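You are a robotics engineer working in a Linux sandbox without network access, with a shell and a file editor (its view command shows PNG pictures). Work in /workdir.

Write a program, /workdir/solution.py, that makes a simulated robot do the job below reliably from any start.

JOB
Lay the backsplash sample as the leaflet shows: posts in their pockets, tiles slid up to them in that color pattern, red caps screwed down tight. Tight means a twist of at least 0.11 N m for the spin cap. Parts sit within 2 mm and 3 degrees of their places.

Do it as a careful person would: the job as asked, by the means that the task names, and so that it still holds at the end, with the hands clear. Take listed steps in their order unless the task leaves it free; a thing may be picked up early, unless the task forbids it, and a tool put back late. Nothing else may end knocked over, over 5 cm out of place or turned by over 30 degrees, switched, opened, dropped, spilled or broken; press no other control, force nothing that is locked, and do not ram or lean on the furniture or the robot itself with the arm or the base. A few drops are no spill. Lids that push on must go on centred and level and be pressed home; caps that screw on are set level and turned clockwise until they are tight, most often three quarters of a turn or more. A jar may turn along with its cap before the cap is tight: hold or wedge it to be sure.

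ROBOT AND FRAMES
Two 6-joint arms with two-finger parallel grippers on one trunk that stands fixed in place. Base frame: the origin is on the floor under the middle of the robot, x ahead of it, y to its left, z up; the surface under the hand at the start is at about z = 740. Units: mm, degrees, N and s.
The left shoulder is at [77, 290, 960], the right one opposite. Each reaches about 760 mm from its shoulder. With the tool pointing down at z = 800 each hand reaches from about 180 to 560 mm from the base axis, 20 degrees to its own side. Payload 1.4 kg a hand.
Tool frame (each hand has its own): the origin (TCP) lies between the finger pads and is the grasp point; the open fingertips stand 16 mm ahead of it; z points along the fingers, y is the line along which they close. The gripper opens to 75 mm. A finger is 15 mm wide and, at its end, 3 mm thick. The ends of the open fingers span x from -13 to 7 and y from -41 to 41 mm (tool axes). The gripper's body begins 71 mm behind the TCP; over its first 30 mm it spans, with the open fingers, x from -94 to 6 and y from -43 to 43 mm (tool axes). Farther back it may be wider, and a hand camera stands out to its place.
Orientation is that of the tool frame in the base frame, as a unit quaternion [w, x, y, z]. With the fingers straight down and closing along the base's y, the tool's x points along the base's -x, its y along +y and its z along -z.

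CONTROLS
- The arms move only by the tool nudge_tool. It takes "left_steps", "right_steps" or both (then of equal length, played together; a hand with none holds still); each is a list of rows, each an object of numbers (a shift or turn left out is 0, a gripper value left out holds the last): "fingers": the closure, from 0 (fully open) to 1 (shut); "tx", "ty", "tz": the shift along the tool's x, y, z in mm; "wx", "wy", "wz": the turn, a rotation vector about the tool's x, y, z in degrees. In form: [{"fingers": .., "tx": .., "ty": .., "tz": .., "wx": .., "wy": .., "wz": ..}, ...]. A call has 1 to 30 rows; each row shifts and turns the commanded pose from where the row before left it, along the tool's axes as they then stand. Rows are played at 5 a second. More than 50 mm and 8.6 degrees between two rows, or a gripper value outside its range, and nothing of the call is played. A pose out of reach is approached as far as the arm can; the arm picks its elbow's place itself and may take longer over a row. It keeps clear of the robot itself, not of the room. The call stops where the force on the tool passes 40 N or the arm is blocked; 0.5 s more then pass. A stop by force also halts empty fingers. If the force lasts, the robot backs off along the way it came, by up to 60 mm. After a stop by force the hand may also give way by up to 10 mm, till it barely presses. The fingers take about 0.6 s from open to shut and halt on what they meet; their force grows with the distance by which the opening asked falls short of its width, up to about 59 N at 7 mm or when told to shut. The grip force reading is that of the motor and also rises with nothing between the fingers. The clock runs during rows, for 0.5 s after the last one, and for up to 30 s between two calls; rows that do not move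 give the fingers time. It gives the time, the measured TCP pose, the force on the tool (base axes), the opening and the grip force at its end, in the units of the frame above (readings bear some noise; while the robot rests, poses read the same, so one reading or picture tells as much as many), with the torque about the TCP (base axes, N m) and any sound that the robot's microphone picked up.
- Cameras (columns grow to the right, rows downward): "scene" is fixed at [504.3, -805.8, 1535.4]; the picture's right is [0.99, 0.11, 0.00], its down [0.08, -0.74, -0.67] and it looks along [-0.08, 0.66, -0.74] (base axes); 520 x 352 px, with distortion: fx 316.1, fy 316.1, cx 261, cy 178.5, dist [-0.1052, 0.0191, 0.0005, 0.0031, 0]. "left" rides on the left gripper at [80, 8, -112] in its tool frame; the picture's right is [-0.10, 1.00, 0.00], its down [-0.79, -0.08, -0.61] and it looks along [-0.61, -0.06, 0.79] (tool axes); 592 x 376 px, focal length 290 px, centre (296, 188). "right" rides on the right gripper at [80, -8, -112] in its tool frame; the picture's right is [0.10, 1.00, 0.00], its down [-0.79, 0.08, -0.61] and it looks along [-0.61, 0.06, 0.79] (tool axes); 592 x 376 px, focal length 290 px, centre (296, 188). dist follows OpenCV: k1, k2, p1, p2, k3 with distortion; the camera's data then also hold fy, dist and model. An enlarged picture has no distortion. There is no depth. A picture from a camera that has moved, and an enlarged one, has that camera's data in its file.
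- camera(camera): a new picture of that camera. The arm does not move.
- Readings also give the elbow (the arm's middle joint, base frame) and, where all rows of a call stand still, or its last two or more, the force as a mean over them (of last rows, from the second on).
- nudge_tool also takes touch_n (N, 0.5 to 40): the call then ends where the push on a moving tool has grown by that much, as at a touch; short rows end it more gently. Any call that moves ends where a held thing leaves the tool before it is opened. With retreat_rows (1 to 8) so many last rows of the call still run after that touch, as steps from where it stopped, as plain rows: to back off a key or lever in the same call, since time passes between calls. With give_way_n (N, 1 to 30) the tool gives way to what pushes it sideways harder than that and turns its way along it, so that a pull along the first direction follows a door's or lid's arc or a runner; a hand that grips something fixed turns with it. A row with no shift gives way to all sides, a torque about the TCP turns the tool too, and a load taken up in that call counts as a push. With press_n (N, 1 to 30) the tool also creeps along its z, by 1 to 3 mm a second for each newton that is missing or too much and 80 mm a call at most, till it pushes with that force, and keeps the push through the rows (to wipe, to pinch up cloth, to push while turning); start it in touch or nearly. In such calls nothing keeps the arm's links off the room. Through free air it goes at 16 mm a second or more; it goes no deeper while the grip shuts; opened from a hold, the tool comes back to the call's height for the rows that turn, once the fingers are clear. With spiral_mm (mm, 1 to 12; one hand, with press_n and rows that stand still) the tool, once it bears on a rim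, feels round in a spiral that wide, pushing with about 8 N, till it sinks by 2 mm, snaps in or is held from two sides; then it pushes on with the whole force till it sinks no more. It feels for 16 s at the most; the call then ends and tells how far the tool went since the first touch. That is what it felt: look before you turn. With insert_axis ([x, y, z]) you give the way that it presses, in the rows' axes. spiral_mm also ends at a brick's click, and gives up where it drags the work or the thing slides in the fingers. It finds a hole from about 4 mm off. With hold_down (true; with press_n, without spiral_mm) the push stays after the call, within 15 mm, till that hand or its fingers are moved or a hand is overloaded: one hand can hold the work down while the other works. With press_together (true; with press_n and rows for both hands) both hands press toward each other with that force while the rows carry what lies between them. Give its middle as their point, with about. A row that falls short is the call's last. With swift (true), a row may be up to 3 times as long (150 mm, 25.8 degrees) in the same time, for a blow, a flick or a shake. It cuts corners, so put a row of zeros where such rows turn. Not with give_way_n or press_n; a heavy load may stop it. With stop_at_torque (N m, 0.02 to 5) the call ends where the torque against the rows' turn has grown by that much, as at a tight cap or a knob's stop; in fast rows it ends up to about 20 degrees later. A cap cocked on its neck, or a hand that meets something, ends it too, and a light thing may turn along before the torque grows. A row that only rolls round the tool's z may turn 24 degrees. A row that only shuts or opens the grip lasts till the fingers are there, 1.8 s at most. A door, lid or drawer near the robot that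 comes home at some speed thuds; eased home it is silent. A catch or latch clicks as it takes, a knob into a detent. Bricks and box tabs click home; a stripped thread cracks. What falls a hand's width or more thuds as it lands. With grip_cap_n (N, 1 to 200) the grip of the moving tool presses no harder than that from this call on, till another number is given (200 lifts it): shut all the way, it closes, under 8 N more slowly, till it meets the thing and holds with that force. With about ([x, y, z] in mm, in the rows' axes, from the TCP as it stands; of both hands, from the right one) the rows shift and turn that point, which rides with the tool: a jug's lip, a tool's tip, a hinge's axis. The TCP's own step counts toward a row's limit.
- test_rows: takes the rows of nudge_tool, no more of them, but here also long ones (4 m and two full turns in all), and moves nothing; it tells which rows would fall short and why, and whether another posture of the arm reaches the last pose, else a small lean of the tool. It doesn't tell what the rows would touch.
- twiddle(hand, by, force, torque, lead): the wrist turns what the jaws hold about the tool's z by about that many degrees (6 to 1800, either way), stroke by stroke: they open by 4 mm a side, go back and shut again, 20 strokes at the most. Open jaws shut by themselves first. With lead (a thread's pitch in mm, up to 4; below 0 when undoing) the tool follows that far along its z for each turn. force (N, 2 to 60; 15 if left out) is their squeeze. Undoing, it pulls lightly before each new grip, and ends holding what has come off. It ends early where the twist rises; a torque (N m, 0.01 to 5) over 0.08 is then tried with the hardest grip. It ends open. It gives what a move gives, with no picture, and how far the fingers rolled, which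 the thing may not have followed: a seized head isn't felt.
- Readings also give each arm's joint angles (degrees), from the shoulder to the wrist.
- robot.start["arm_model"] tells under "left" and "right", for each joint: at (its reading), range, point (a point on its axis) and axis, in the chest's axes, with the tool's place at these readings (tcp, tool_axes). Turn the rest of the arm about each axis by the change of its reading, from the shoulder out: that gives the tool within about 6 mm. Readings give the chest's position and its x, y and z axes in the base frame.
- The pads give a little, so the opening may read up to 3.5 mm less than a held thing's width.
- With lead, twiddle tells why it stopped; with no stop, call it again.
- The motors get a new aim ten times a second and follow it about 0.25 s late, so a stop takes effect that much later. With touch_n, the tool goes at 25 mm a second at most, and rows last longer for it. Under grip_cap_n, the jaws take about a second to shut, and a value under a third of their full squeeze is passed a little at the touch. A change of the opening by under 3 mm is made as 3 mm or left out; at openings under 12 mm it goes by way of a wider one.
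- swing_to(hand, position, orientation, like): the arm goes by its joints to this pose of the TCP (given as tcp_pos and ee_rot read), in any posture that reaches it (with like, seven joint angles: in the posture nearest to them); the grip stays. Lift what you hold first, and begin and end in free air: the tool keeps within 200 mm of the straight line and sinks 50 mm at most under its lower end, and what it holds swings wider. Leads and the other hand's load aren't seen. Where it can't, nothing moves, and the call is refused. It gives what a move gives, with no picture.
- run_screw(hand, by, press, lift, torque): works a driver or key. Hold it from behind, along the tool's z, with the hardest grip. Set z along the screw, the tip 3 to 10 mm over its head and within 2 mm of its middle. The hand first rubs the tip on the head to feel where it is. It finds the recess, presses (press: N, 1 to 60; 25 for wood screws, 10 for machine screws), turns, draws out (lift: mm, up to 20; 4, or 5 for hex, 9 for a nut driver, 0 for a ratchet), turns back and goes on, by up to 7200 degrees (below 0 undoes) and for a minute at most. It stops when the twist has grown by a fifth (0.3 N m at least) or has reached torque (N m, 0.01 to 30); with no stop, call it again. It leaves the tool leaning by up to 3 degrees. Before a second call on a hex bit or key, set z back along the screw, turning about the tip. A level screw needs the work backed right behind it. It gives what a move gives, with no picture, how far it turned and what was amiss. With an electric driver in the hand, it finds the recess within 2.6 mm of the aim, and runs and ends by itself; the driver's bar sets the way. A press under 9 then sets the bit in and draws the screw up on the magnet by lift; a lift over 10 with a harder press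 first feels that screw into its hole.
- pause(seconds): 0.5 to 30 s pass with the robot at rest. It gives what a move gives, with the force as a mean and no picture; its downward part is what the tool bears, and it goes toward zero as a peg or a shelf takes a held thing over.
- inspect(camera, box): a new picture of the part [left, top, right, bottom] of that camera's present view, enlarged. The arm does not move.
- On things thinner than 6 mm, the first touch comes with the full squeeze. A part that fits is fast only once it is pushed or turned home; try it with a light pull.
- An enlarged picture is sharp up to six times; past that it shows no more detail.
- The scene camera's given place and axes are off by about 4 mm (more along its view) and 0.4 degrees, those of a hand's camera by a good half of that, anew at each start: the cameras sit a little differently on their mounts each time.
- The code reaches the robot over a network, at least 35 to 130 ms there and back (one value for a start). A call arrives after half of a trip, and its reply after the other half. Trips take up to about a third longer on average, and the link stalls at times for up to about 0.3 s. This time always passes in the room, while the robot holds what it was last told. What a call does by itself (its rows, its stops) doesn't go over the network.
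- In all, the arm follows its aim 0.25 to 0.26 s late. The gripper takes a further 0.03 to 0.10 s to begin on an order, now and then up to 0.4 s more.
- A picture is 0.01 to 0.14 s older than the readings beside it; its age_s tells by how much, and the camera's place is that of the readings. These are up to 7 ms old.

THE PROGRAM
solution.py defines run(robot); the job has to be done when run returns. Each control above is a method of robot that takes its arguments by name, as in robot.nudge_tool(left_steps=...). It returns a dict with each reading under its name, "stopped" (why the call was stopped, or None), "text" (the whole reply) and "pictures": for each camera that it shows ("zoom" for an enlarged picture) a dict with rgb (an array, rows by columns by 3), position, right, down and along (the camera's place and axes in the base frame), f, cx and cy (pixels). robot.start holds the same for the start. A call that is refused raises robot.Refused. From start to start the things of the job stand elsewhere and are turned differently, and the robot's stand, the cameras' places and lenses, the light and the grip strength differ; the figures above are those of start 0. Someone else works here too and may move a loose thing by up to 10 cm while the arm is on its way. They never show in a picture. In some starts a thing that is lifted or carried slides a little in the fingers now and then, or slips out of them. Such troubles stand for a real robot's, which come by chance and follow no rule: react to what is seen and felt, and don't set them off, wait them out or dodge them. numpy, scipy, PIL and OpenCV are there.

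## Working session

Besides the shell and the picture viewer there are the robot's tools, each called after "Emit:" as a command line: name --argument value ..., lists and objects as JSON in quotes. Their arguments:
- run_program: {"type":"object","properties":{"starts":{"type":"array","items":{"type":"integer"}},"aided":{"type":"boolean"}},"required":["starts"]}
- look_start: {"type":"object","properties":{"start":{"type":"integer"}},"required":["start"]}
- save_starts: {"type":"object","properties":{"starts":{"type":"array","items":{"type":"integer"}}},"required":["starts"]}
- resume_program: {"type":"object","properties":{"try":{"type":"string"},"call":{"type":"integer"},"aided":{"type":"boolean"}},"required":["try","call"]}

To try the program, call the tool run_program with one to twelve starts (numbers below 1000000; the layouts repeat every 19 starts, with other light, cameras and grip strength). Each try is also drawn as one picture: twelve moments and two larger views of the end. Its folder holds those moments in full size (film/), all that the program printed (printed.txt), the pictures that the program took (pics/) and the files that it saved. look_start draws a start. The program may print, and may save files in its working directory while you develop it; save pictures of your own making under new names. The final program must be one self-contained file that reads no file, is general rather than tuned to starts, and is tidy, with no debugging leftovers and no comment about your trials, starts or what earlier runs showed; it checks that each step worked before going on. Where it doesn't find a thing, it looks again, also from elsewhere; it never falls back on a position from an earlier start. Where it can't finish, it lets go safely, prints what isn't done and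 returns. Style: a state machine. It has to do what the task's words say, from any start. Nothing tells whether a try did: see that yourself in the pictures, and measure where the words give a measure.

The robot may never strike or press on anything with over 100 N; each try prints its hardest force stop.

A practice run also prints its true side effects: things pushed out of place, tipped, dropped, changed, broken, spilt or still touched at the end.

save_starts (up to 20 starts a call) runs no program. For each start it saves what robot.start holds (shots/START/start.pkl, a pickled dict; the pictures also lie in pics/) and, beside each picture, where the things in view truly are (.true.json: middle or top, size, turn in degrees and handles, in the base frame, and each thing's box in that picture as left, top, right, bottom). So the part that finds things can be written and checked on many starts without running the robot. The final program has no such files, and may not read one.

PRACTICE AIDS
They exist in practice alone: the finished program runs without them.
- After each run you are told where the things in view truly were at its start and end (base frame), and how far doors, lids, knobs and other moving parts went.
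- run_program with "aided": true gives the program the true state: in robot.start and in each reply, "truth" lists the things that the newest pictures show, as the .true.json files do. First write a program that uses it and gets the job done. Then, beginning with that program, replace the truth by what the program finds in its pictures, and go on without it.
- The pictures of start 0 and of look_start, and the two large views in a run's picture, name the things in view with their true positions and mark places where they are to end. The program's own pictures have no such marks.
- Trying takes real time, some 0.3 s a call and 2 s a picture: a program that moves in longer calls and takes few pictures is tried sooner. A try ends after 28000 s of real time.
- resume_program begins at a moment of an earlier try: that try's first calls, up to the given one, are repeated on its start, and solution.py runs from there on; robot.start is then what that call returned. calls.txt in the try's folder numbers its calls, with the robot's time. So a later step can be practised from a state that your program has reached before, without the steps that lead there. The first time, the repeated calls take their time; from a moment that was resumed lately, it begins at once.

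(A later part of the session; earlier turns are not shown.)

```bash
cd /workdir; cat parts/a_geom.py parts/b_shapes.py
```

```text
"""Lays the backsplash sample: posts into their pockets, tiles slid up to them, caps screwed down.

Units are mm, degrees, N and s. A pose is a 4 x 4 matrix; unless said otherwise it is in the base frame.
"""
import itertools
from collections import Counter
from dataclasses import dataclass, field
from enum import Enum, auto
from functools import lru_cache

import cv2
import numpy as np
from scipy.ndimage import gaussian_filter1d
from scipy.spatial import ConvexHull
from scipy.spatial.transform import Rotation

# ---------------------------------------------------------------- geometry

UP = np.array([0., 0., 1.])
DOWN = np.diag([-1., 1., -1.])


def rot(x=0., y=0., z=0.):
    """The matrix of a rotation vector."""
    return cv2.Rodrigues(np.radians([float(x), float(y), float(z)]))[0]


def rotvec(R):
    return Rotation.from_matrix(R).as_rotvec(degrees=True)


def frame(R=None, p=(0., 0., 0.)):
    T = np.eye(4)
    if R is not None:
        T[:3, :3] = R
    T[:3, 3] = p
    return T


def shift(x=0., y=0., z=0.):
    return frame(p=(x, y, z))


def turn(x=0., y=0., z=0.):
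    return frame(rot(x, y, z))


def flat(x, y, z, yaw):
    """The pose of a thing that lies level."""
    return frame(rot(z=yaw), (x, y, z))


def about(point, T):
    """The turn T, made about this point."""
    return shift(*point) @ T @ shift(*-np.asarray(point, float))


def inv(T):
    return frame(T[:3, :3].T, -T[:3, :3].T @ T[:3, 3])


def apply(T, points):
    return np.asarray(points, float) @ T[:3, :3].T + T[:3, 3]


def twist(T):
    """A pose as its shift and rotation vector."""
    return np.r_[T[:3, 3], rotvec(T[:3, :3])]


def untwist(x):
    return frame(rot(*x[3:]), x[:3])


def yaw_of(T):
    return np.degrees(np.arctan2(T[1, 0] - T[0, 1], T[0, 0] + T[1, 1]))


def tilt_of(T):
    return np.degrees(np.arccos(np.clip(T[2, 2], -1, 1)))


def levelled(T, z):
    return flat(T[0, 3], T[1, 3], z, yaw_of(T))


def wrap(angle, period=360.):
    return (angle + period / 2) % period - period / 2


def norm(v):
    return np.linalg.norm(v, axis=-1)


def apart(A, B):
    """The distance between two poses as seen from above."""
    return norm(A[:2, 3] - B[:2, 3])


def rectangle(length, width, z, x=0., y=0.):
    return np.array([[x + i * length / 2, y + j * width / 2, z] for i, j in ((-1, -1), (1, -1), (1, 1), (-1, 1))])


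def circle(radius, z, count=32):
    a = np.arange(count) * 2 * np.pi / count
    return np.c_[radius * np.cos(a), radius * np.sin(a), np.full(count, float(z))]


def block(length, width, low, high):
    return np.r_[rectangle(length, width, low), rectangle(length, width, high)]


def drum(radius, low, high):
    return np.r_[circle(radius, low), circle(radius, high)]


# ---------------------------------------------------------------- kinematics

SIDE = {'left': 1, 'right': -1}
UPPER_ARM, FOREARM, WRIST_DROP, HAND = 264., (245., 0., 60.), 74., (44., 0., 166.3)
JOINT_LOW = np.array([-148., -88., 24., -88., -88., -118.])
JOINT_HIGH = np.array([148., 118., 175., 88., 88., 118.])
STAND_EDGE = (145., 0., 853.)
GRIPPER_BALLS = np.array([(x, side * y, z, radius) for side in (-1, 1) for x, y, z, radius in
                          ((-83, 53, -64, 29), (-20, 26, -56, 57), (-4, 27, -8, 39), (82, 0, -129, 34))], float)


def arm_root(hand):
    return np.array([60., 300. * SIDE[hand], 960.])


def forward(hand, q):
    R = rot(z=q[0])
    p = arm_root(hand) + R @ (20., 0., 0.)
    R = R @ rot(y=q[1])
    p = p + R @ (0., 0., UPPER_ARM)
    R = R @ rot(y=q[2] - 90)
    p = p + R @ FOREARM
    R = R @ rot(y=q[3] - 90)
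    p = p + R @ (0., 0., -WRIST_DROP)
    R = R @ rot(x=q[4]) @ rot(z=q[5]) @ DOWN
    return frame(R, p + R @ HAND)


def inverse(hand, T):
    """The joint angles for a pose of the tool, or None where it is out of reach."""
    wrist = T[:3, 3] - T[:3, :3] @ HAND - arm_root(hand)
    swing = np.degrees(np.arctan2(wrist[1], wrist[0]))
    back = rot(z=-swing)
    M = back @ T[:3, :3] @ DOWN
    pitch, side, roll = np.degrees([np.arctan2(M[0, 2], M[2, 2]), np.arcsin(np.clip(-M[1, 2], -1, 1)),
                                    np.arctan2(M[1, 0], M[1, 1])])
    x, _, z = back @ wrist + rot(y=pitch) @ (0., 0., WRIST_DROP) - (20., 0., 0.)
    forearm = np.hypot(FOREARM[0], FOREARM[2])
    cosine = (x * x + z * z - UPPER_ARM ** 2 - forearm ** 2) / (2 * UPPER_ARM * forearm)
    if abs(cosine) > 1:
        return None
    bend = np.arccos(cosine)
    lift = np.degrees(np.arctan2(x, z) - np.arctan2(forearm * np.sin(bend), UPPER_ARM + forearm * np.cos(bend)))
    elbow = np.degrees(bend + np.arctan2(FOREARM[2], FOREARM[0]))
    return np.array([swing, lift, elbow, pitch + 180 - lift - elbow, side, roll])


def room_from_stand(T):
    """How far the gripper at T is from the zone that the robot keeps free round its own stand."""
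    x, _, z = np.maximum(apply(T, GRIPPER_BALLS[:, :3]) - STAND_EDGE, 0).T
    return (np.hypot(x, z) - GRIPPER_BALLS[:, 3]).min()


def tool_pose(p, yaw=0., pitch=0., side=0.):
    """Fingers down at p; a pitch below 0 points them away from the camera's side."""
    return frame(rot(z=yaw) @ DOWN @ rot(y=pitch) @ rot(x=side), p)


# ---------------------------------------------------------------- what the things look like

TABLE, BOARD_TOP = 740., 754.
BOARD_SIZE = (370., 200.)
PITCH = 76.4
TILE_WIDTH, TILE_HEIGHT, GLAZE = 50., 8., 1.2
POCKET, POCKET_DEPTH = (35.4, 45.4), 3.5
FOOT, FOOT_HEIGHT, STEM_RADIUS, POST_HEIGHT = (34., 44.), 3., 4.5, 35.5
FLANGE_RADIUS, KNOB_RADIUS, BORE_RADIUS, CAP_HEIGHT = 19., 12.6, 5., 29.
STAND_FRONT, STAND_TOP = 163., 855.
STAND_SOLIDS = [block(100, 30, STAND_TOP - 5, STAND_TOP) + (STAND_FRONT - 50, y, 0) for y in range(-420, 421, 30)]


def share(rgb, weights):
    return rgb @ np.float32(weights) / (rgb.sum(-1) + 24)


def red(rgb):
    return 2.5 * np.clip(share(rgb, (1, -2, 1)), 0.05, 0.33)


def tint(rgb, weights):
    """A colour's strength against the mean brightness of its row of pixels, so that a dark gap counts for little."""
    strength = rgb @ np.float32(weights) / (rgb.sum(-1).mean(-1, keepdims=True) + 24)
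    return np.maximum(strength, 0.65 * strength)


def green(rgb):
    return tint(rgb, (-5, 5, 0))


def blue(rgb):
    return tint(rgb, (-2, 0, 2))


def yellow(rgb):
    return 3 * np.minimum(share(rgb, (1, 0, -1)), share(rgb, (0, 1.25, -1.25)))


def pale(rgb):
    return rgb[..., 2] / (rgb[..., 2].mean(-1, keepdims=True) + 25)


def dark(rgb):
    return -np.log(rgb.mean(-1) + 25)


def hollow(rgb):
    return -np.log(rgb[..., 0] + 25)


@dataclass
class Contour:
    """A line to look for: the tone is higher inside a face or a solid, left of an edge, or along a ridge."""
    form: str
    vertices: np.ndarray
    tone: object
    wall: float = 0.


@dataclass
class Shape:
    """A thing's contours and convex solids, in a frame on the middle of its underside (the board's: its top)."""
    contours: list
    solids: list
    spacing: float
    size: tuple


def tile_shape(length, tone):
    """The glaze reaches a little down the sides, where only a coloured one stands out from the shade."""
    glaze = block(length - 0.5, TILE_WIDTH - 0.5, TILE_HEIGHT - (0.4 if tone is pale else GLAZE), TILE_HEIGHT - 0.3)
    return Shape([Contour('solid', glaze, tone)], [block(length, TILE_WIDTH, 0, TILE_HEIGHT)], 3., (length, TILE_WIDTH))


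def rib(a, b):
    return Contour('ridge', np.array([[*a, 2.], [*b, 2.]]), yellow)


def board_shape():
    contours = [rib((-54, 0), (54, 0)), rib((0, 5), (0, 60)), Contour('face', rectangle(*BOARD_SIZE, 0), pale)]
    for s in (-1, 1):
        contours += [rib((s * 2 * PITCH, -60), (s * 2 * PITCH, -5)), rib((s * 2 * PITCH, 5), (s * 2 * PITCH, 60)),
                     rib((s * PITCH, -28), (s * PITCH, -60)), rib((s * 99, 0), (s * 147, 0)),
                     Contour('face', rectangle(*POCKET, 0, x=s * PITCH), dark)]
    return Shape(contours, [], 4., BOARD_SIZE)


SHAPES = {
    'board': board_shape(),
    'post': Shape([Contour('face', rectangle(FOOT[0] - 0.4, FOOT[1] - 0.4, FOOT_HEIGHT), pale, wall=FOOT_HEIGHT)],
                  [block(*FOOT, 0, FOOT_HEIGHT), drum(STEM_RADIUS + 0.5, FOOT_HEIGHT, POST_HEIGHT)], 1.5, FOOT),
    'cap': Shape([Contour('solid', drum(FLANGE_RADIUS, 0, 3), red),
                  Contour('solid', drum(KNOB_RADIUS, 8, CAP_HEIGHT), red),
                  Contour('face', circle(BORE_RADIUS, CAP_HEIGHT), hollow)],
                 [drum(FLANGE_RADIUS, 0, 3), drum(KNOB_RADIUS, 3, CAP_HEIGHT)], 1.5, (38., 38.)),
    'green long tile': tile_shape(150., green),
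    'white long tile': tile_shape(150., pale),
    'white half tile': tile_shape(74., pale),
    'blue half tile': tile_shape(74., blue),
}


def finger_shape(gap):
    """The outline of the two fingers as the hand's camera sees it, in the tool frame."""
    line = np.array([(4.06, 26.2, -50), (4.84, 8.63, -10.6), (5.86, 2.36, 16), (4.91, 0, 16), (-6.74, 0, 14.3),
                     (-20.75, 0, -6), (-38.84, 0, -35)]) + (0, gap / 2, 0)
    return Shape([Contour('edge', line, dark), Contour('edge', line[::-1] * (1, -1, 1), dark)], [], 1., (0., 0.))


def gripper_solids(gap):
    """Convex pieces, in the tool frame, that together cover the gripper."""
    tip = [(6, 0, 16.2), (6, 2.5, 16.2), (-7, 0, 14.5), (-7, 3, 14.5)]
    knee = [(5, 0, -10.6), (5, 8.7, -10.6), (-24, 0, -10.6), (-24, 5, -10.6)]
    root = [(5, 0, -69), (4.2, 26.5, -50), (4.2, 26.5, -69), (-50, 0, -42), (-50, 10, -50), (-60, 0, -69), (-60, 20, -69)]
    fingers = [(np.array(piece) + (0, gap / 2, 0)) * (1, s, 1) for s in (-1, 1) for piece in (tip + knee, knee + root)]
    return fingers + [block(100, 92, -100, -65) + (-44, 0, 0)]
```

```bash
cd /workdir; cat parts/c_vision.py
```

```text
# ---------------------------------------------------------------- pictures

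class View:
    """A picture from a hand's camera, with the readings that go with it."""

    def __init__(self, picture, arm):
        self.rgb = np.asarray(picture['rgb'], np.float32)
        self.f, self.centre = picture['f'], np.array([picture['cx'], picture['cy']])
        self.arm, self.q, self.gap = arm, arm.q.copy(), arm.gap

    @property
    def tool(self):
        return self.arm.true_pose(self.q)

    @property
    def camera(self):
        return self.tool @ self.arm.mount

    def project(self, points):
        """Pixels for points in the camera's frame."""
        return self.centre + self.f * points[..., :2] / np.maximum(points[..., 2:], 5.)

    def sample(self, image, pixels, outside=0):
        x, y = np.float32(pixels[..., 0] - 0.5), np.float32(pixels[..., 1] - 0.5)
        return cv2.remap(image, x, y, cv2.INTER_LINEAR, borderMode=cv2.BORDER_CONSTANT, borderValue=outside)

    def shade(self, solids, margin):
        """A mask of the pixels that these solids (in the camera's frame) hide, grown by a margin in mm."""
        mask = np.zeros(self.rgb.shape[:2], np.uint8)
        for solid in solids:
            if solid[:, 2].min() > 5:
                hull = cv2.convexHull(np.int32(np.clip(self.project(solid), -9000, 9000)))
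                cv2.fillConvexPoly(mask, hull, 255)
                cv2.polylines(mask, [hull], True, 255, int(np.clip(2 * margin * self.f / solid[:, 2].max(), 1, 80)))
        return mask

    def hidden(self, solids=(), margin=1.5):
        """A mask of what the gripper, the robot's stand and these solids (in the base frame) hide."""
        from_tool, from_base = inv(self.arm.mount), inv(self.camera)
        return self.shade([apply(from_tool, s) for s in gripper_solids(self.gap)]
                          + [apply(from_base, s) for s in (*solids, *STAND_SOLIDS)], margin)


def trace(contour, T, view, spacing):
    """Points along a contour, as seen with the thing at T in the camera's frame, and their outward normals."""
    ring = contour.vertices
    if contour.form == 'solid':
        ring = ring[cv2.convexHull(np.float32(view.project(apply(T, ring))), clockwise=True, returnPoints=False).ravel()]
    if contour.form in ('solid', 'face'):
        ring = np.r_[ring, ring[:1]]
    sides = np.diff(ring, axis=0)
    lengths = norm(sides)
    ends = np.cumsum(lengths)
    along = np.arange(spacing / 2, ends[-1], spacing * (2 if ends[-1] > 600 else 1))
    index = np.searchsorted(ends, along)
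    left = ends[index] - along
    keep = (lengths[index] < 10) | (np.minimum(left, lengths[index] - left) > 1.5)
    index, left = index[keep], left[keep]
    tangents = sides[index] / lengths[index, None]
    points = ring[index + 1] - tangents * left[:, None]
    step = view.project(apply(T, points + 0.1 * tangents)) - view.project(apply(T, points))
    return points, np.c_[-step[:, 1], step[:, 0]] / (norm(step)[:, None] + 1e-9)


def match(shape, T, view, mask, reach):
    """Searches across each contour, within reach (mm). Gives points, normals, found pixels and strengths."""
    rows = []
    for contour in shape.contours:
        points, normals = trace(contour, T, view, shape.spacing)
        seen = apply(T, points)
        pixels = view.project(seen)
        covers = [c.vertices for c in shape.contours if c.form == 'solid' and c is not contour]
        covers = covers if contour.form == 'solid' else shape.solids[1:] if contour.wall else []
        blind = mask | view.shade([apply(T, c) for c in covers], 1.) if covers else mask
        free = (view.sample(blind, pixels[None], 255)[0] == 0) & (seen[:, 2] > 30) if len(points) else []
        if not np.any(free):
            continue
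        points, normals, seen, pixels = points[free], normals[free], seen[free], pixels[free]
        scale = view.f / np.median(seen[:, 2])
        blur = max(0.7, 0.3 * scale)
        pad = 3 * blur + scale * (4 if contour.form == 'ridge' else contour.wall)
        offsets = np.arange(-np.ceil(reach * scale + pad), np.ceil(reach * scale + pad) + 0.1, 0.5)
        rays = pixels[:, None] + offsets[:, None] * normals[:, None]
        rgb = view.sample(view.rgb, rays)
        tone = contour.tone(rgb)
        blocked = view.sample(blind, rays, 255) > 0
        if contour.form == 'ridge':
            width = max(1.6 * scale, 1.)
            score = 2.5 * (gaussian_filter1d(tone, 1.5 * width, axis=1) - gaussian_filter1d(tone, 4 * width, axis=1))
        else:
            score = -5 * blur * gaussian_filter1d(tone, 2 * blur, axis=1, order=1)
        if contour.tone is pale:  # In the shade, a white thing can be darker than what lies behind it.
            step = gaussian_filter1d(rgb / (rgb.mean((1, 2), keepdims=True) + 25), 2 * blur, axis=1, order=1)
            score = np.maximum(score, 1.2 * blur * norm(step))
        score[cv2.dilate(np.uint8(blocked), np.ones((1, 2 * int(2 * blur) + 1))) > 0] = 0
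        if contour.wall:
            drop = ((view.project(apply(T, points - contour.wall * UP)) - pixels) * normals).sum(1)
            lower = np.minimum(np.arange(len(offsets)) + np.int32(2 * np.maximum(drop, 0))[:, None], len(offsets) - 1)
            score = np.sqrt(np.maximum(score, 0) + 0.003)
            score = (0.6 * score + 0.4 * np.take_along_axis(score, lower, 1)) ** 2
        near = np.exp(-0.5 * (offsets / (reach * scale)) ** 2) * (abs(offsets) <= 1.2 * reach * scale + 1)
        peak = np.pad((score[:, 1:-1] >= score[:, :-2]) & (score[:, 1:-1] > score[:, 2:]), ((0, 0), (1, 1)))
        best = np.clip((score * near * peak).argmax(1), 1, len(offsets) - 2)
        a, b, c = (score[np.arange(len(best)), best + k] for k in (-1, 0, 1))
        found = offsets[best] + 0.25 * np.clip((a - c) / np.minimum(a - 2 * b + c, -1e-9), -1, 1)
        strength = np.clip(b / 0.12, 0, 1) * (b > 0.04) * (near[best] > 0)
        rows.append(np.c_[points, normals, pixels + found[:, None] * normals, strength])
    return np.concatenate(rows) if rows else np.zeros((0, 8))


@dataclass
class Fit:
    """A measured pose. Support is the share of the contour in sight that agrees with it, length that part in mm."""
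    pose: np.ndarray
    support: float
    length: float
    information: np.ndarray
    surprise: float = 0.

    def good(self, support=0.6, length=40.):
        return self.support >= support and self.length >= length

    @property
    def merit(self):
        return self.length * (self.support - 0.012 * self.surprise ** 2)


def is_hollow(view, T):
    """Whether the foot of a post at T (in the camera's frame) is darker than what lies round it, like a pocket."""
    ring = circle(1., 0., 24)
    ring /= abs(ring).max(1, keepdims=True)
    rings = np.array([ring * (FOOT[0] / 2 + d, FOOT[1] / 2 + d, 0) + FOOT_HEIGHT * UP for d in (-4, 7)])
    inside, outside = view.sample(view.rgb, view.project(apply(T, rings)))[..., 2] + 10
    return np.median(inside / outside) < 0.8


def fit(shape, view, guess, spread, reaches, mask):
    """Moves a shape from the guess, which is good to this spread in its own axes, onto its edges in a picture."""
    from_base, prior = inv(view.camera), np.diag(1 / np.square(np.asarray(spread, float)))
    pose = guess
    for reach in reaches:
        points, normals, pixels, strength = np.hsplit(match(shape, from_base @ pose, view, mask, reach), (3, 5, 7))
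        if len(points) < 6:
            return Fit(guess, 0., 0., prior)
        for slack in (0.5, 0.3, 0.2, 0.15):
            T = from_base @ pose
            seen = apply(T, points)
            depth = seen[:, 2]
            miss = ((view.project(seen) - pixels) * normals).sum(1) * depth / view.f
            pull = np.c_[normals, -(normals * seen[:, :2]).sum(1) / depth] @ T[:3, :3]
            J = np.c_[pull, np.radians(np.cross(points, pull))]
            noise = np.hypot(0.25, 0.6 * depth / view.f)
            weight = strength[:, 0] / noise ** 2 / 2 / (1 + (miss / np.maximum(slack * reach, 0.7 * noise)) ** 2)
            information = prior + J.T @ (J * weight[:, None])
            gradient = prior @ twist(inv(guess) @ pose) + J.T @ (miss * weight)
            pose = pose @ untwist(-np.linalg.solve(information, gradient))
    if shape is SHAPES['post'] and is_hollow(view, from_base @ pose):
        return Fit(guess, 0., 0., prior)
    agree, off = (strength[:, 0] > 0) & (abs(miss) < 1.5 * noise), twist(inv(guess) @ pose)
    return Fit(pose, agree.mean(), agree.sum() * shape.spacing, information, np.sqrt(off @ prior @ off))


# ---------------------------------------------------------------- finding things

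WORK_AREA = ((130., 760.), (-790., 560.))


class Plan:
    """A picture laid out flat at a height, as seen from above: rows run along y, columns along x."""

    def __init__(self, view, z, step=1., radius=430.):
        self.step, self.z, self.eye = step, z, view.camera[:3, 3]
        axes = [np.arange(max(low, c - radius), max(min(high, c + radius), low + 9), step)
                for (low, high), c in zip(WORK_AREA, self.eye)]
        self.origin = np.array([axes[0][0], axes[1][0]])
        x, y = np.meshgrid(*axes)
        seen = apply(inv(view.camera), np.dstack([x, y, np.full(x.shape, z)]))
        pixels = view.project(seen)
        self.rgb = view.sample(cv2.GaussianBlur(view.rgb, (0, 0), 0.6), pixels)
        self.valid = (view.sample(view.hidden(), pixels, 255) == 0) & (seen[..., 2] > 30)
        self.valid[[0, -1]] = self.valid[:, [0, -1]] = False
        self.rim = cv2.dilate(np.uint8(~self.valid), np.ones((5, 5))) > 0

    def blobs(self, mask, opening):
        """Rectangles round the patches of a mask: pose, length, width, fill, and the share of outline cut off."""
        kernel = cv2.getStructuringElement(cv2.MORPH_ELLIPSE, (opening, opening))
        mask = cv2.morphologyEx(np.uint8(mask & self.valid), cv2.MORPH_OPEN, kernel)
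        for outline in cv2.findContours(mask, cv2.RETR_EXTERNAL, cv2.CHAIN_APPROX_NONE)[0]:
            if 60 < len(outline) < 600:
                centre, (a, b), angle = cv2.minAreaRect(outline)
                pose = flat(*(self.origin + self.step * np.array(centre)), self.z, angle + 90 * (b > a))
                cut = self.rim[outline[:, 0, 1], outline[:, 0, 0]].mean()
                yield pose, max(a, b) * self.step, min(a, b) * self.step, cv2.contourArea(outline) / (a * b + 1), cut

    def masks(self, kind):
        rgb = self.rgb
        if kind == 'cap':
            return [(share(rgb, (1, -2, 1)) > level) & (rgb[..., 0] > 1.6 * rgb[..., 2]) for level in (0.19, 0.25)]
        if 'green' in kind:
            tint = np.minimum(share(rgb, (-1, 1, 0)), share(rgb, (0, 1, -1)) + 0.01)
            return [tint > level for level in (0.012, 0.03, 0.06)]
        if 'blue' in kind:
            tint = np.minimum(share(rgb, (-0.5, 0, 0.5)), share(rgb, (0, -1, 1)))
            return [tint > level for level in (0.02, 0.05, 0.09)]
        warmth = share(rgb, (1, 0, -1))
        plain = (share(rgb, (-1, 1, 0)) < 0.035) & (warmth > -0.08)
        return [plain & (warmth < limit) & (rgb[..., 2] > level)
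                for limit, levels in ((0.1, (45, 70, 95, 120, 145, 165, 185, 200, 215)), (0.06, (45, 95)), (0.03, (45, 95)))
                for level in levels]

    def guesses(self, kind):
        """Rough poses of the patches that have a thing's colour and size."""
        length, width = sorted(SHAPES[kind].size, reverse=True)
        found = []
        for mask in self.masks(kind):
            for pose, a, b, fill, cut in self.blobs(mask, 13 if kind == 'post' else 7):
                if kind == 'cap':
                    fits = 27 < b < 52 and a < 85 and fill > 0.6
                elif kind == 'post':
                    fits = 22 < b < 48 and 30 < a < 62 and fill > 0.7
                else:
                    fits = 0.85 < a / length < 1.2 and 0.8 < b / width < 1.3 and fill > 0.62
                if fits and cut < 0.3:
                    found.append((cut - fill + abs(a / length - 1) + abs(b / width - 1), pose))
        kept = []
        for _, pose in sorted(found, key=lambda f: f[0]):
            if all(apart(pose, other) > 15 for other in kept):
                kept.append(pose)
        return kept


def board_guesses(view):
    """Rough poses of the board, from the pattern of its yellow ribs on grey."""
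    plan = Plan(view, BOARD_TOP + 2, 1.5)
    tone = np.float32(yellow(plan.rgb))
    around = cv2.morphologyEx(tone, cv2.MORPH_OPEN, np.ones((7, 7)))
    ribs = np.float32((tone - around > 0.15) & (cv2.dilate(around, np.ones((7, 7))) < 0.25) & ~plan.rim)
    if ribs.sum() < 60:
        return []
    grey = np.float32(((abs(around) < 0.25) - 1.) * plan.valid)
    small = [cv2.resize(image, None, fx=1 / 3, fy=1 / 3, interpolation=cv2.INTER_AREA) for image in (ribs, grey)]
    step, half = 4.5, 48
    near = cv2.GaussianBlur(small[0], (0, 0), 1.)
    best = []
    for yaw in range(0, 360, 4):
        lines, area = np.zeros((2, 2 * half + 1, 2 * half + 1), np.float32)
        spot = lambda points: np.int32(np.round(apply(turn(z=yaw), points)[:, :2] / step + half))
        cv2.polylines(lines, [spot(c.vertices) for c in SHAPES['board'].contours if c.form == 'ridge'], False, 1)
        cv2.fillConvexPoly(area, spot(rectangle(350, 180, 0)), 1)
        score = (cv2.filter2D(near, -1, lines, borderType=cv2.BORDER_CONSTANT)
                 + 0.015 * cv2.filter2D(small[1], -1, area, borderType=cv2.BORDER_CONSTANT))
        _, top, _, place = cv2.minMaxLoc(score)
        best.append((top, flat(*(plan.origin + step * np.array(place) + 1.5), BOARD_TOP, yaw)))
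    top, pose = max(best, key=lambda b: b[0])
    return [pose, pose @ turn(z=180)] if top > 3 else []


def find_board(view):
    """The board in one picture, whichever way it lies, or None."""
    fits = [fit(SHAPES['board'], view, guess, (15, 15, 12, 4, 4, 4), (14, 10, 6, 3, 2), view.hidden())
            for guess in board_guesses(view)]
    fits.sort(key=lambda f: -f.support)
    if fits and fits[0].good(0.7, 450) and fits[0].support > fits[1].support + 0.04:
        return fits[0]
    return None


def refine(kind, view, rough, height):
    """Fits a loose thing that stands upright near a rough pose, with its underside at about this height."""
    shape, pose, mask = SHAPES[kind], levelled(rough, height), view.hidden()
    if kind.endswith('tile'):
        return fit(shape, view, pose, (10, 10, 6, 2.25, 2.25, 8), (8, 4, 2, 1.5), mask)
    starts = [pose @ turn(z=90), pose] if kind == 'post' else [pose]
    fits = [fit(shape, view, start, (10, 10, 6, 10, 10, 20), (8, 6, 4, 2.5, 1.5, 1), mask) for start in starts]
    return max(fits, key=lambda f: f.support - 0.04 * f.surprise ** 2)


def find_parts(view, kinds):
    """The loose things of these kinds that a picture shows, as pairs of kind and fit."""
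    found, plans = [], {}
    for kind in kinds:
        underside, level = {'post': (744., 747.), 'cap': (744., 757.)}.get(kind, (BOARD_TOP, BOARD_TOP + 7))
        if level not in plans:
            plans[level] = Plan(view, level)
        for rough in plans[level].guesses(kind):
            result = refine(kind, view, rough, underside)
            if result.good(0.6, 0.9 * sum(SHAPES[kind].size)) and result.surprise < 4:
                found.append((kind, result))
    return found
```

```bash
cd /workdir; cat parts/d_robot.py parts/z_dev.py
```

```text
# ---------------------------------------------------------------- the robot

FULL_GAP = 75.
ROW_SHIFT, ROW_TURN, MAX_ROWS = 48., 8.3, 30
FRICTION = np.array([0.2, 0.85, 0.45, 0.25, 0.33, 0.28])
MID_POSTURE = np.array([0., 35., 90., 50., 0., 0.])


class Setback(Exception):
    """A step did not go as planned."""


def read_pose(reply, hand):
    w, x, y, z = reply[hand + '_ee_rot']
    return frame(Rotation.from_quat([x, y, z, w]).as_matrix(), reply[hand + '_tcp_pos'])


def camera_pose(picture):
    U, _, V = np.linalg.svd(np.array([picture['right'], picture['down'], picture['along']]).T)
    return frame(U @ V, picture['position'])


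def joint_error(q, terms):
    """How far the joints truly stand from their readings: an offset and a slope for each, and the wrist's sag."""
    error = terms[:6] + terms[6:12] * np.radians(q - MID_POSTURE)
    error[3] += terms[12] * np.radians(q[1] + q[2] + q[3] - 180)
    return error


class Calibration:
    """A Kalman filter over both arms' joint errors and the board's place, fed with pictures of the board."""
    TERMS = {'left': slice(0, 13), 'right': slice(13, 26)}
    VIEW_NOISE = np.diag([0.8, 0.8, 0.8, 0.25, 0.25, 0.2]) ** 2

    def __init__(self):
        mean = np.r_[np.zeros(6), -0.5, -0.5, -0.5, 0., -2., 0., -1.5]
        spread = np.r_[1., 1.5, 1.5, 2., 2., 2.5, np.full(7, 0.8)]
        self.state = np.r_[mean, mean, np.zeros(3)]
        self.covariance = np.diag(np.r_[spread, spread, np.zeros(3)] ** 2)
        self.knows_board = False

    @property
    def board(self):
        return flat(*self.state[26:28], BOARD_TOP, self.state[28])

    def update(self, view, result):
        seen = view.arm.mount @ inv(view.camera) @ result.pose
        moved = apart(result.pose, self.board) > 40 or abs(wrap(yaw_of(result.pose) - self.state[28])) > 12
        if not self.knows_board or moved or not self.correct(view, seen, result, 60):
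            self.state[26:] = *result.pose[:2, 3], yaw_of(result.pose)
            self.covariance[26:] = self.covariance[:, 26:] = 0
            self.covariance[26:, 26:] = np.diag([50., 50., 10.]) ** 2
            self.knows_board = self.correct(view, seen, result, np.inf)

    def correct(self, view, seen, result, gate):
        def miss(x):
            tool = forward(view.arm.hand, view.q + joint_error(view.q, x[self.TERMS[view.arm.hand]]))
            return twist(inv(flat(*x[26:28], BOARD_TOP, x[28])) @ tool @ seen)

        P = self.covariance + np.diag(np.r_[np.zeros(26), 0.3, 0.3, 0.1] ** 2)
        x = self.state
        for _ in range(3):
            r = miss(x)
            H = np.array([(miss(x + 0.01 * e) - r) / 0.01 for e in np.eye(len(x))]).T
            S = H @ P @ H.T + np.linalg.inv(result.information) + self.VIEW_NOISE
            innovation = -r - H @ (self.state - x)
            gain = P @ H.T @ np.linalg.inv(S)
            x = self.state + gain @ innovation
        if innovation @ np.linalg.solve(S, innovation) > gate:
            return False
        self.state, self.covariance = x, P - gain @ S @ gain.T
        return True


def rows_between(A, B):
    """The rows of nudge_tool that lead straight from one commanded pose to another."""
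    way, spin = B[:3, 3] - A[:3, 3], rotvec(A[:3, :3].T @ B[:3, :3])
    count = int(max(1, np.ceil(norm(way) / ROW_SHIFT), np.ceil(norm(spin) / ROW_TURN)))
    poses = [frame(A[:3, :3] @ rot(*spin * s), A[:3, 3] + way * s) for s in np.linspace(0, 1, count + 1)]
    return [dict(zip(('tx', 'ty', 'tz', 'wx', 'wy', 'wz'), map(float, twist(inv(P) @ Q))))
            for P, Q in zip(poses, poses[1:])]


class Arm:
    """One arm. Poses given to it and taken from it are true ones, as far as the calibration knows."""

    def __init__(self, robot, hand, calibration):
        self.robot, self.hand, self.calibration = robot, hand, calibration
        self.read(robot.start)
        self.aim, self.bias = read_pose(robot.start, hand), np.zeros(6)
        self.mount = inv(self.aim) @ camera_pose(robot.start['pictures'][hand])
        self.first_view = View(robot.start['pictures'][hand], self)
        self.mount_known, self.blind, self.caution = False, {}, 0.

    def read(self, reply):
        self.reply = reply
        q = inverse(self.hand, read_pose(reply, self.hand))
        if q is None:
            j, s = reply[self.hand + '_joint angles'], SIDE[self.hand]
            q = np.array([-s * j[0], j[1], j[3], j[4], s * (j[5] - 90), s * j[6]])
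        self.q, self.gap = q, reply[self.hand + '_finger_gap']

    def error(self, q):
        return joint_error(q, self.calibration.state[Calibration.TERMS[self.hand]])

    def true_pose(self, q):
        return forward(self.hand, q + self.error(q))

    @property
    def pose(self):
        return self.true_pose(self.q)

    def joints_for(self, T, margin=0.):
        """The joint readings at which the tool is truly at T, or None where they pass the joints' ranges."""
        q = inverse(self.hand, T)
        if q is None:
            return None
        q = q - self.error(q - self.error(q))
        return q if np.all(q > JOINT_LOW + margin) and np.all(q < JOINT_HIGH - margin) else None

    def needed(self, T):
        """The joint readings for T or, just beyond the reach, for T leaning a little toward the shoulder."""
        axis = np.cross(UP, arm_root(self.hand) - T[:3, 3])
        for lean in np.arange(0, 4.1, 0.5):
            q = self.joints_for(about(T[:3, 3], turn(*lean * axis / norm(axis))) @ T)
            if q is not None:
                return q
        raise Setback(f'a pose is out of the {self.hand} arm\'s reach')

    def raised(self, T, z):
        """T brought up to this height, and drawn toward the shoulder if the reach asks for it."""
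        inward = arm_root(self.hand) - T[:3, 3]
        inward[2] = 0
        for pull in range(0, 120, 4):
            higher = shift(*(UP * max(z - T[2, 3], 0) + inward * pull / norm(inward))) @ T
            if self.joints_for(higher) is not None:
                return higher
        raise Setback(f'the {self.hand} arm finds no way up')

    # -- moving

    def play(self, path, gap=None, rest=1, **options):
        """Commands these joint angles in turn, with the fingers at this gap."""
        rows = []
        for q in path:
            goal = forward(self.hand, q)
            rows += rows_between(self.aim, goal)
            self.aim = goal
        rows += [{'tx': 0.}] * rest
        if gap is not None:
            rows[0] = dict(rows[0], fingers=float(np.clip(1 - gap / FULL_GAP, 0, 1)))
        for first in range(0, len(rows), MAX_ROWS):
            self.read(self.robot.nudge_tool(**{self.hand + '_steps': rows[first:first + MAX_ROWS]}, **options))
            here = read_pose(self.reply, self.hand)
            if self.reply['stopped']:
                self.aim = here
                raise Setback(f'the {self.hand} arm was stopped: {self.reply["stopped"]}')
            if 'out of reach' in self.reply['text'] and norm(here[:3, 3] - self.aim[:3, 3]) > 15:
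                self.aim, self.caution = here, self.caution + 5
                raise Setback(f'the {self.hand} arm fell short of its way')

    def settle(self):
        """Gives the present aim as an absolute command, since the sum of many small steps drifts."""
        x, y, z, w = Rotation.from_matrix(self.aim[:3, :3]).as_quat().tolist()
        try:
            self.read(self.robot.swing_to(hand=self.hand, position=self.aim[:3, 3].tolist(), orientation=[w, x, y, z],
                                          like=list(self.reply[self.hand + '_joint angles'])))
        except self.robot.Refused:
            return
        self.bias = np.zeros(6)

    def lead(self, way):
        """How far ahead the command has to lie for the joints to go this way against their friction."""
        return self.bias + FRICTION * np.sign(way) * (abs(way) > np.array([0.04, 0.04, 0.04, 0.1, 0.1, 0.1]))

    def glide(self, poses, step=15., gap=None):
        """Goes through these poses on straight lines, so many mm a row."""
        path, here, q = [], self.pose, self.q
        for goal in poses:
            change = twist(inv(here) @ goal)
            count = int(max(1, np.ceil(norm(change[:3]) / step), np.ceil(norm(change[3:]) / min(step / 3, 7.6))))
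            for s in np.arange(1, count + 1) / count:
                before, q = q, self.needed(here @ untwist(s * change))
                path.append(q + self.lead(q - before))
            here = goal
        self.play(path, gap)

    def miss(self, T, point=(0., 0., 10.)):
        """How far the fingertips are from where T puts them, and the turn that is left, in base axes."""
        here = self.pose
        return np.r_[apply(T, point) - apply(here, point), rotvec(T[:3, :3] @ here[:3, :3].T)]

    def reach(self, T, tolerance=1., step=15.):
        """Goes to T. While the tool stays off it, the command leans further and the tolerance widens."""
        for allowed in tolerance + 0.5 * np.arange(6):
            self.glide([T], step)
            miss = self.miss(T)
            if norm(miss[:3]) < allowed and norm(miss[3:]) < 0.6 * allowed:
                return
            self.bias = self.bias + 0.3 * min(1, 4 / norm(miss)) * (self.needed(T) - self.q)
        if norm(miss[:3]) > tolerance + 5:
            raise Setback(f'the {self.hand} hand stays {norm(miss[:3]):.0f} mm from its aim')

    def travel(self, T, height, gap=None):
        """Goes up to this height, across by the joints, and down to T. A gap is given only with empty fingers."""
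        self.bias = np.zeros(6)
        ends = [self.needed(self.raised(pose, height)) for pose in (self.pose, T)]
        way = twist(inv(self.true_pose(ends[0])) @ self.true_pose(ends[1]))
        rows = max(norm(way[:3]) / 40, abs(ends[1] - ends[0]).max() / 7)
        count = int(np.ceil(rows)) + 1
        ease = lambda s: s - 0.5 * np.sin(2 * np.pi * s) / (2 * np.pi) * min(1, 4 / count)
        poses = [self.raised(self.true_pose(ends[0] + ease(k / count) * (ends[1] - ends[0])), height)
                 for k in range(count + 1)]
        path, q = [], self.q
        up, down = poses[0][2, 3] - self.pose[2, 3], poses[-1][2, 3] - T[2, 3]
        rise = [self.raised(self.pose, z) for z in np.arange(self.pose[2, 3] + 15, poses[0][2, 3], 25)]
        sink = [self.raised(T, z) for z in np.arange(T[2, 3], poses[-1][2, 3] - 1, 25)[::-1]]
        for pose in rise + poses[:1] * int(up > 1) + poses + sink + [T] * int(down <= 1):
            before, q = q, self.needed(pose)
            path.append(q + self.lead(q - before))
        self.play(path, gap, **({} if gap is None else {'grip_cap_n': 200.}))
        self.settle()

    def rise(self, z, gap=None):
        """Goes straight up to this height."""
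        here = self.pose
        if z > here[2, 3] + 1:
            self.glide([self.raised(here, level) for level in np.linspace(here[2, 3], z, 4)[1:]], 15, gap)

    def grip(self, force):
        self.play([], 0., 5, grip_cap_n=float(force))

    def release(self, gap):
        """Takes the push off what the fingers hold, and opens them."""
        self.play([self.q])
        self.play([], gap, 2)

    # -- seeing

    def look(self):
        return View(self.robot.camera(camera=self.hand)['pictures'][self.hand], self)

    def zoom(self, points, margin=5.):
        """An enlarged picture that holds these points."""
        size = np.array(self.first_view.rgb.shape[1::-1], float)
        seen = apply(inv(self.pose @ self.mount), points)
        pixels = np.clip(self.first_view.project(seen), 0, size)
        extent = np.ptp(pixels, axis=0) + 2 * margin * self.first_view.f / max(seen[:, 2].mean(), 30)
        half = size / 2 * np.clip((extent / size).max(), 0.18, 0.95)
        middle = np.clip((pixels.min(0) + pixels.max(0)) / 2, half, size - half)
        box = [int(round(v)) for v in (*(middle - half), *(middle + half))]
        return View(self.robot.inspect(camera=self.hand, box=box)['pictures']['zoom'], self)

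    def in_sight(self, T, gap, points):
        """Which of these points the camera would see with the tool at T."""
        view = self.first_view
        if gap not in self.blind:
            self.blind[gap] = view.shade([apply(inv(self.mount), solid) for solid in gripper_solids(gap)], 3.)
        return view.sample(self.blind[gap], view.project(apply(inv(T @ self.mount), points))[None], 255)[0] == 0

    def find_mount(self, view):
        """Finds how the camera sits on the hand, from the outline of the open fingers."""
        result = fit(finger_shape(view.gap), view, view.tool, (2.5, 2.5, 2.5, 0.25, 0.25, 0.25), (7, 4, 2, 1),
                     view.shade([], 0.))
        if result.good(0.75, 150):
            self.mount, self.mount_known = inv(result.pose) @ view.camera, True



# ---- development harness
import pickle, os, sys, time, traceback, copy
np.set_printoptions(precision=1, suppress=True, linewidth=200)
LOGF = []
class Spy:
    def __init__(s, robot):
        s.robot = robot; s.start = robot.start; s.Refused = robot.Refused; s.log = []; s.t = robot.start.get('t', 0); s.n = 0
    def __getattr__(s, name):
        if name.startswith('__'): raise AttributeError(name)
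        def f(**k):
            s.n += 1
            r = getattr(s.robot, name)(**k); s.t = r.get('t', s.t)
            s.log.append(dict(n=s.n, name=name, args=k, r={a: b for a, b in r.items() if a != 'pictures'}))
            extra = {a: b for a, b in r.items() if not a.startswith(('left', 'right', 'chest')) and a not in ('t', 'text', 'pictures', 'truth', 'stopped')}
            extra = {a: b for a, b in extra.items() if name == 'nudge_tool' or name == 'swing_to'}
            extra.update({a: b for a, b in r.items() if 'out of reach' in a})
            if extra or r.get('stopped'): say('!!', name, extra, r.get('stopped'))
            return r
        return f
    def __reduce__(s): return (get_spy, ())
def get_spy(): return SPY
FITS = []
_fit = fit
def fit(shape, v, guess, spread, reaches, mask):
    r = _fit(shape, v, guess, spread, reaches, mask)
    kind = [k for k, s in SHAPES.items() if s is shape]
    FITS.append(dict(kind=kind[0] if kind else None, guess=guess, spread=spread, reaches=reaches, res=r.__dict__,
                     views=[dict(n=v.n, hand=v.arm.hand, q=v.q, gap=v.gap, tool=v.tool, mount=v.arm.mount.copy(), f=v.f)]))
    return r
_view_init = View.__init__
def _vi(self, picture, arm):
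    _view_init(self, picture, arm); self.n = SPY.n
    cv2.imwrite('v%03d.png' % self.n if self.n else 'v000%s.png' % arm.hand, np.asarray(picture['rgb'])[:, :, ::-1])
    VIEWS[self.n] = dict(f=self.f, centre=self.centre, hand=arm.hand, q=self.q, gap=self.gap, tool=self.tool, mount=arm.mount.copy())
View.__init__ = _vi
VIEWS = {}; MOVES = []; SNAPS = {}
_glide = Arm.glide
def _gl(self, poses, *a, **k):
    q0 = self.q; _glide(self, poses, *a, **k)
    MOVES.append(dict(n=SPY.n, hand=self.hand, q0=q0, q=self.q, goal=self.joints_for(poses[-1]), cmd=inverse(self.hand, self.aim), miss=self.miss(poses[-1]), learn=True, bias=self.bias.copy()))
Arm.glide = _gl
def say(*a): LOGF.append(' '.join(['[%d %.0fs]' % (SPY.n, SPY.t)] + ['%.2f' % x if isinstance(x, float) else str(x) for x in a]))
_print = print
def print(*a):
    say('>>', *a)
    if 'is in place' not in str(a[0]): _print('[%d]' % SPY.n, *a)
def lastfit(): r = FITS[-1]['res']; return 's%.2f l%.0f' % (r['support'], r['length'])
def wrapm(name, after=None, before=None):
    old = getattr(Job, name)
    def f(self, *a, **k):
        if before: before(self, *a)
        r = old(self, *a, **k)
        if after: after(self, r, *a)
        return r
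    setattr(Job, name, f)
def dumps(job):
    def enc(o):
        if isinstance(o, Arm): return ('Arm', o.hand)
        if isinstance(o, (Thing, Route, Slot)): return (type(o).__name__, id(o), {k: enc(v) for k, v in o.__dict__.items()})
        if isinstance(o, (list, set)): return (type(o).__name__, [enc(x) for x in o])
        if isinstance(o, Counter): return ('Counter', [(enc(k), v) for k, v in o.items()])
        if isinstance(o, dict): return ('dict', [(enc(k), enc(v)) for k, v in o.items()])
        return ('raw', copy.deepcopy(o))
    return dict(job={k: enc(v) for k, v in job.__dict__.items() if k not in ('robot', 'calibration', 'arms', 'survey')}, cal=copy.deepcopy(job.calibration.__dict__),
                arms=[copy.deepcopy({k: v for k, v in a.__dict__.items() if k not in ('robot', 'calibration', 'first_view', 'blind')}) for a in job.arms],
                pic=[(a.first_view.f, a.first_view.centre) for a in job.arms])
def loads(S, robot):
    job = Job.__new__(Job); job.robot = robot; job.calibration = Calibration(); job.calibration.__dict__.update(S['cal']); job.arms = []; seen = {}
    for d, (f, c) in zip(S['arms'], S['pic']):
        a = Arm.__new__(Arm); a.__dict__.update(d); a.robot, a.calibration, a.blind = robot, job.calibration, {}
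        a.first_view = View(dict(rgb=np.zeros((376, 592, 3), np.uint8), f=f, cx=c[0], cy=c[1]), a); job.arms.append(a)
    def dec(e):
        if e[0] == 'Arm': return [a for a in job.arms if a.hand == e[1]][0]
        if e[0] in ('Thing', 'Route', 'Slot'):
            if e[1] not in seen: seen[e[1]] = globals()[e[0]](**{k: dec(v) for k, v in e[2].items()})
            return seen[e[1]]
        if e[0] in ('list', 'set'): return {'list': list, 'set': set}[e[0]](dec(x) for x in e[1])
        if e[0] == 'Counter': return Counter({dec(k): v for k, v in e[1]})
        if e[0] == 'dict': return {dec(k): dec(v) for k, v in e[1]}
        return e[1]
    job.__dict__.update({k: dec(v) for k, v in S['job'].items()})
    return job
for st in State:
    def bef(self, st=st):
        SNAPS.setdefault(SPY.n, (st.name, dumps(self)))
        if st is not State.PLAN: say(st.name, self.arm.hand)
    wrapm(st.name.lower(), before=bef)
def descr(job, r):
    ro = job.route
    if r is State.APPROACH:
        g = ro.grip
        say('route', ro.slot, 'from', ro.thing.pose[:3, 3], 'cost', float(ro.cost), 'draw %d' % ro.draw if ro.draw else '%s grip %s pitch %.0f %s' % (ro.arm.hand, g[:3, 3], np.degrees(np.arcsin(g[2, 0])), 'ASIDE' * ro.aside))
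wrapm('plan', descr)
wrapm('survey', lambda j, r: say('board', j.board[:2, 3], yaw_of(j.board), [(t.kind[:7], *np.int32(t.pose[:3, 3]).tolist(), int(t.credit)) for t in j.loose()], 'rest', [(t.kind[:7], *np.int32(t.pose[:2, 3]).tolist(), int(t.credit)) for t in j.sightings if t not in j.loose()]))
wrapm('track', lambda j, r, t, *a: say(' track', t.kind[:7], None if r is None else twist(inv(t.pose) @ r), *['s%.2f l%.0f' % (f['res']['support'], f['res']['length']) for f in FITS[-12:] if f['views'][0]['n'] == SPY.n]))
wrapm('locate_board', lambda j, r, *a: say(' board', twist(inv(j.board) @ r), lastfit()))
wrapm('measure', lambda j, r, slot, *e: say(' MEASURE', slot, None if r is None else twist(inv(slot.home) @ r)))
wrapm('standoff', lambda j, r, slot: (say(' STANDOFF', slot, float(r)), OFFS.append('%.1f' % r)))
OFFS = []
_fs = find_shove
def find_shove(*a):
    r = _fs(*a); say(' shove', r[0].hand, r[1], 'tilt', 180 - tilt_of(r[2])); return r
_fk = find_strokes
def find_strokes(*a):
    r = _fk(*a); say(' strokes', r[0].hand, 'tilt', 180 - tilt_of(r[1]), r[2], r[3]); return r
def dump():
    pickle.dump(dict(log=SPY.log, fits=FITS, views=VIEWS, moves=MOVES), open('log.pkl', 'wb')); pickle.dump(SNAPS, open('snaps.pkl', 'wb'))
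    open('log.txt', 'w').write('\n'.join(LOGF) + '\n')
def report(truth):
    b = [t for t in truth if 'backer' in t['name']][0]; B = flat(*b['centre'][:2], BOARD_TOP, b['yaw']); out = []
    for t in truth:
        k = {'leveling post': 'post', 'spin cap': 'cap'}.get(t['name'], t['name'])
        if k not in SHAPES: continue
        p = apply(inv(B), t['centre']); s = min((s for s in SLOTS if s.kind == k), key=lambda s: norm(s.home[:2, 3] - p[:2]))
        out.append('%s %.1f %.1f z%.1f %s' % (str(s)[:14], *(p[:2] - s.home[:2, 3]), p[2], '' if k == 'cap' else 'y%.1f' % wrap(t['yaw'] - b['yaw'], 180)))
    say('TRUTH', '; '.join(out)); _print('; '.join(out)); _print('standoffs', *OFFS)
def run(robot):
    global SPY
    SPY = Spy(robot)
    try:
        if robot.start.get('t', 0) > 0.5:
            name, n = open('/workdir/tmp/resume.txt').read().split(); SPY.n = int(n)
            st, S = pickle.load(open(f'/workdir/runs/{name}/snaps.pkl', 'rb'))[int(n)]
            job = loads(S, SPY); first = [getattr(job, st.lower())]; survey = job.survey
            job.survey = lambda: (first.pop() if first else survey)()
            if st == 'SURVEY': job.survey = survey
            job.run()
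        else: Job(SPY).run()
        if 'truth' in robot.start: report(SPY.camera(camera='scene')['truth'])
    except Exception: say(traceback.format_exc()); traceback.print_exc(file=sys.stdout)
    finally: dump()
```

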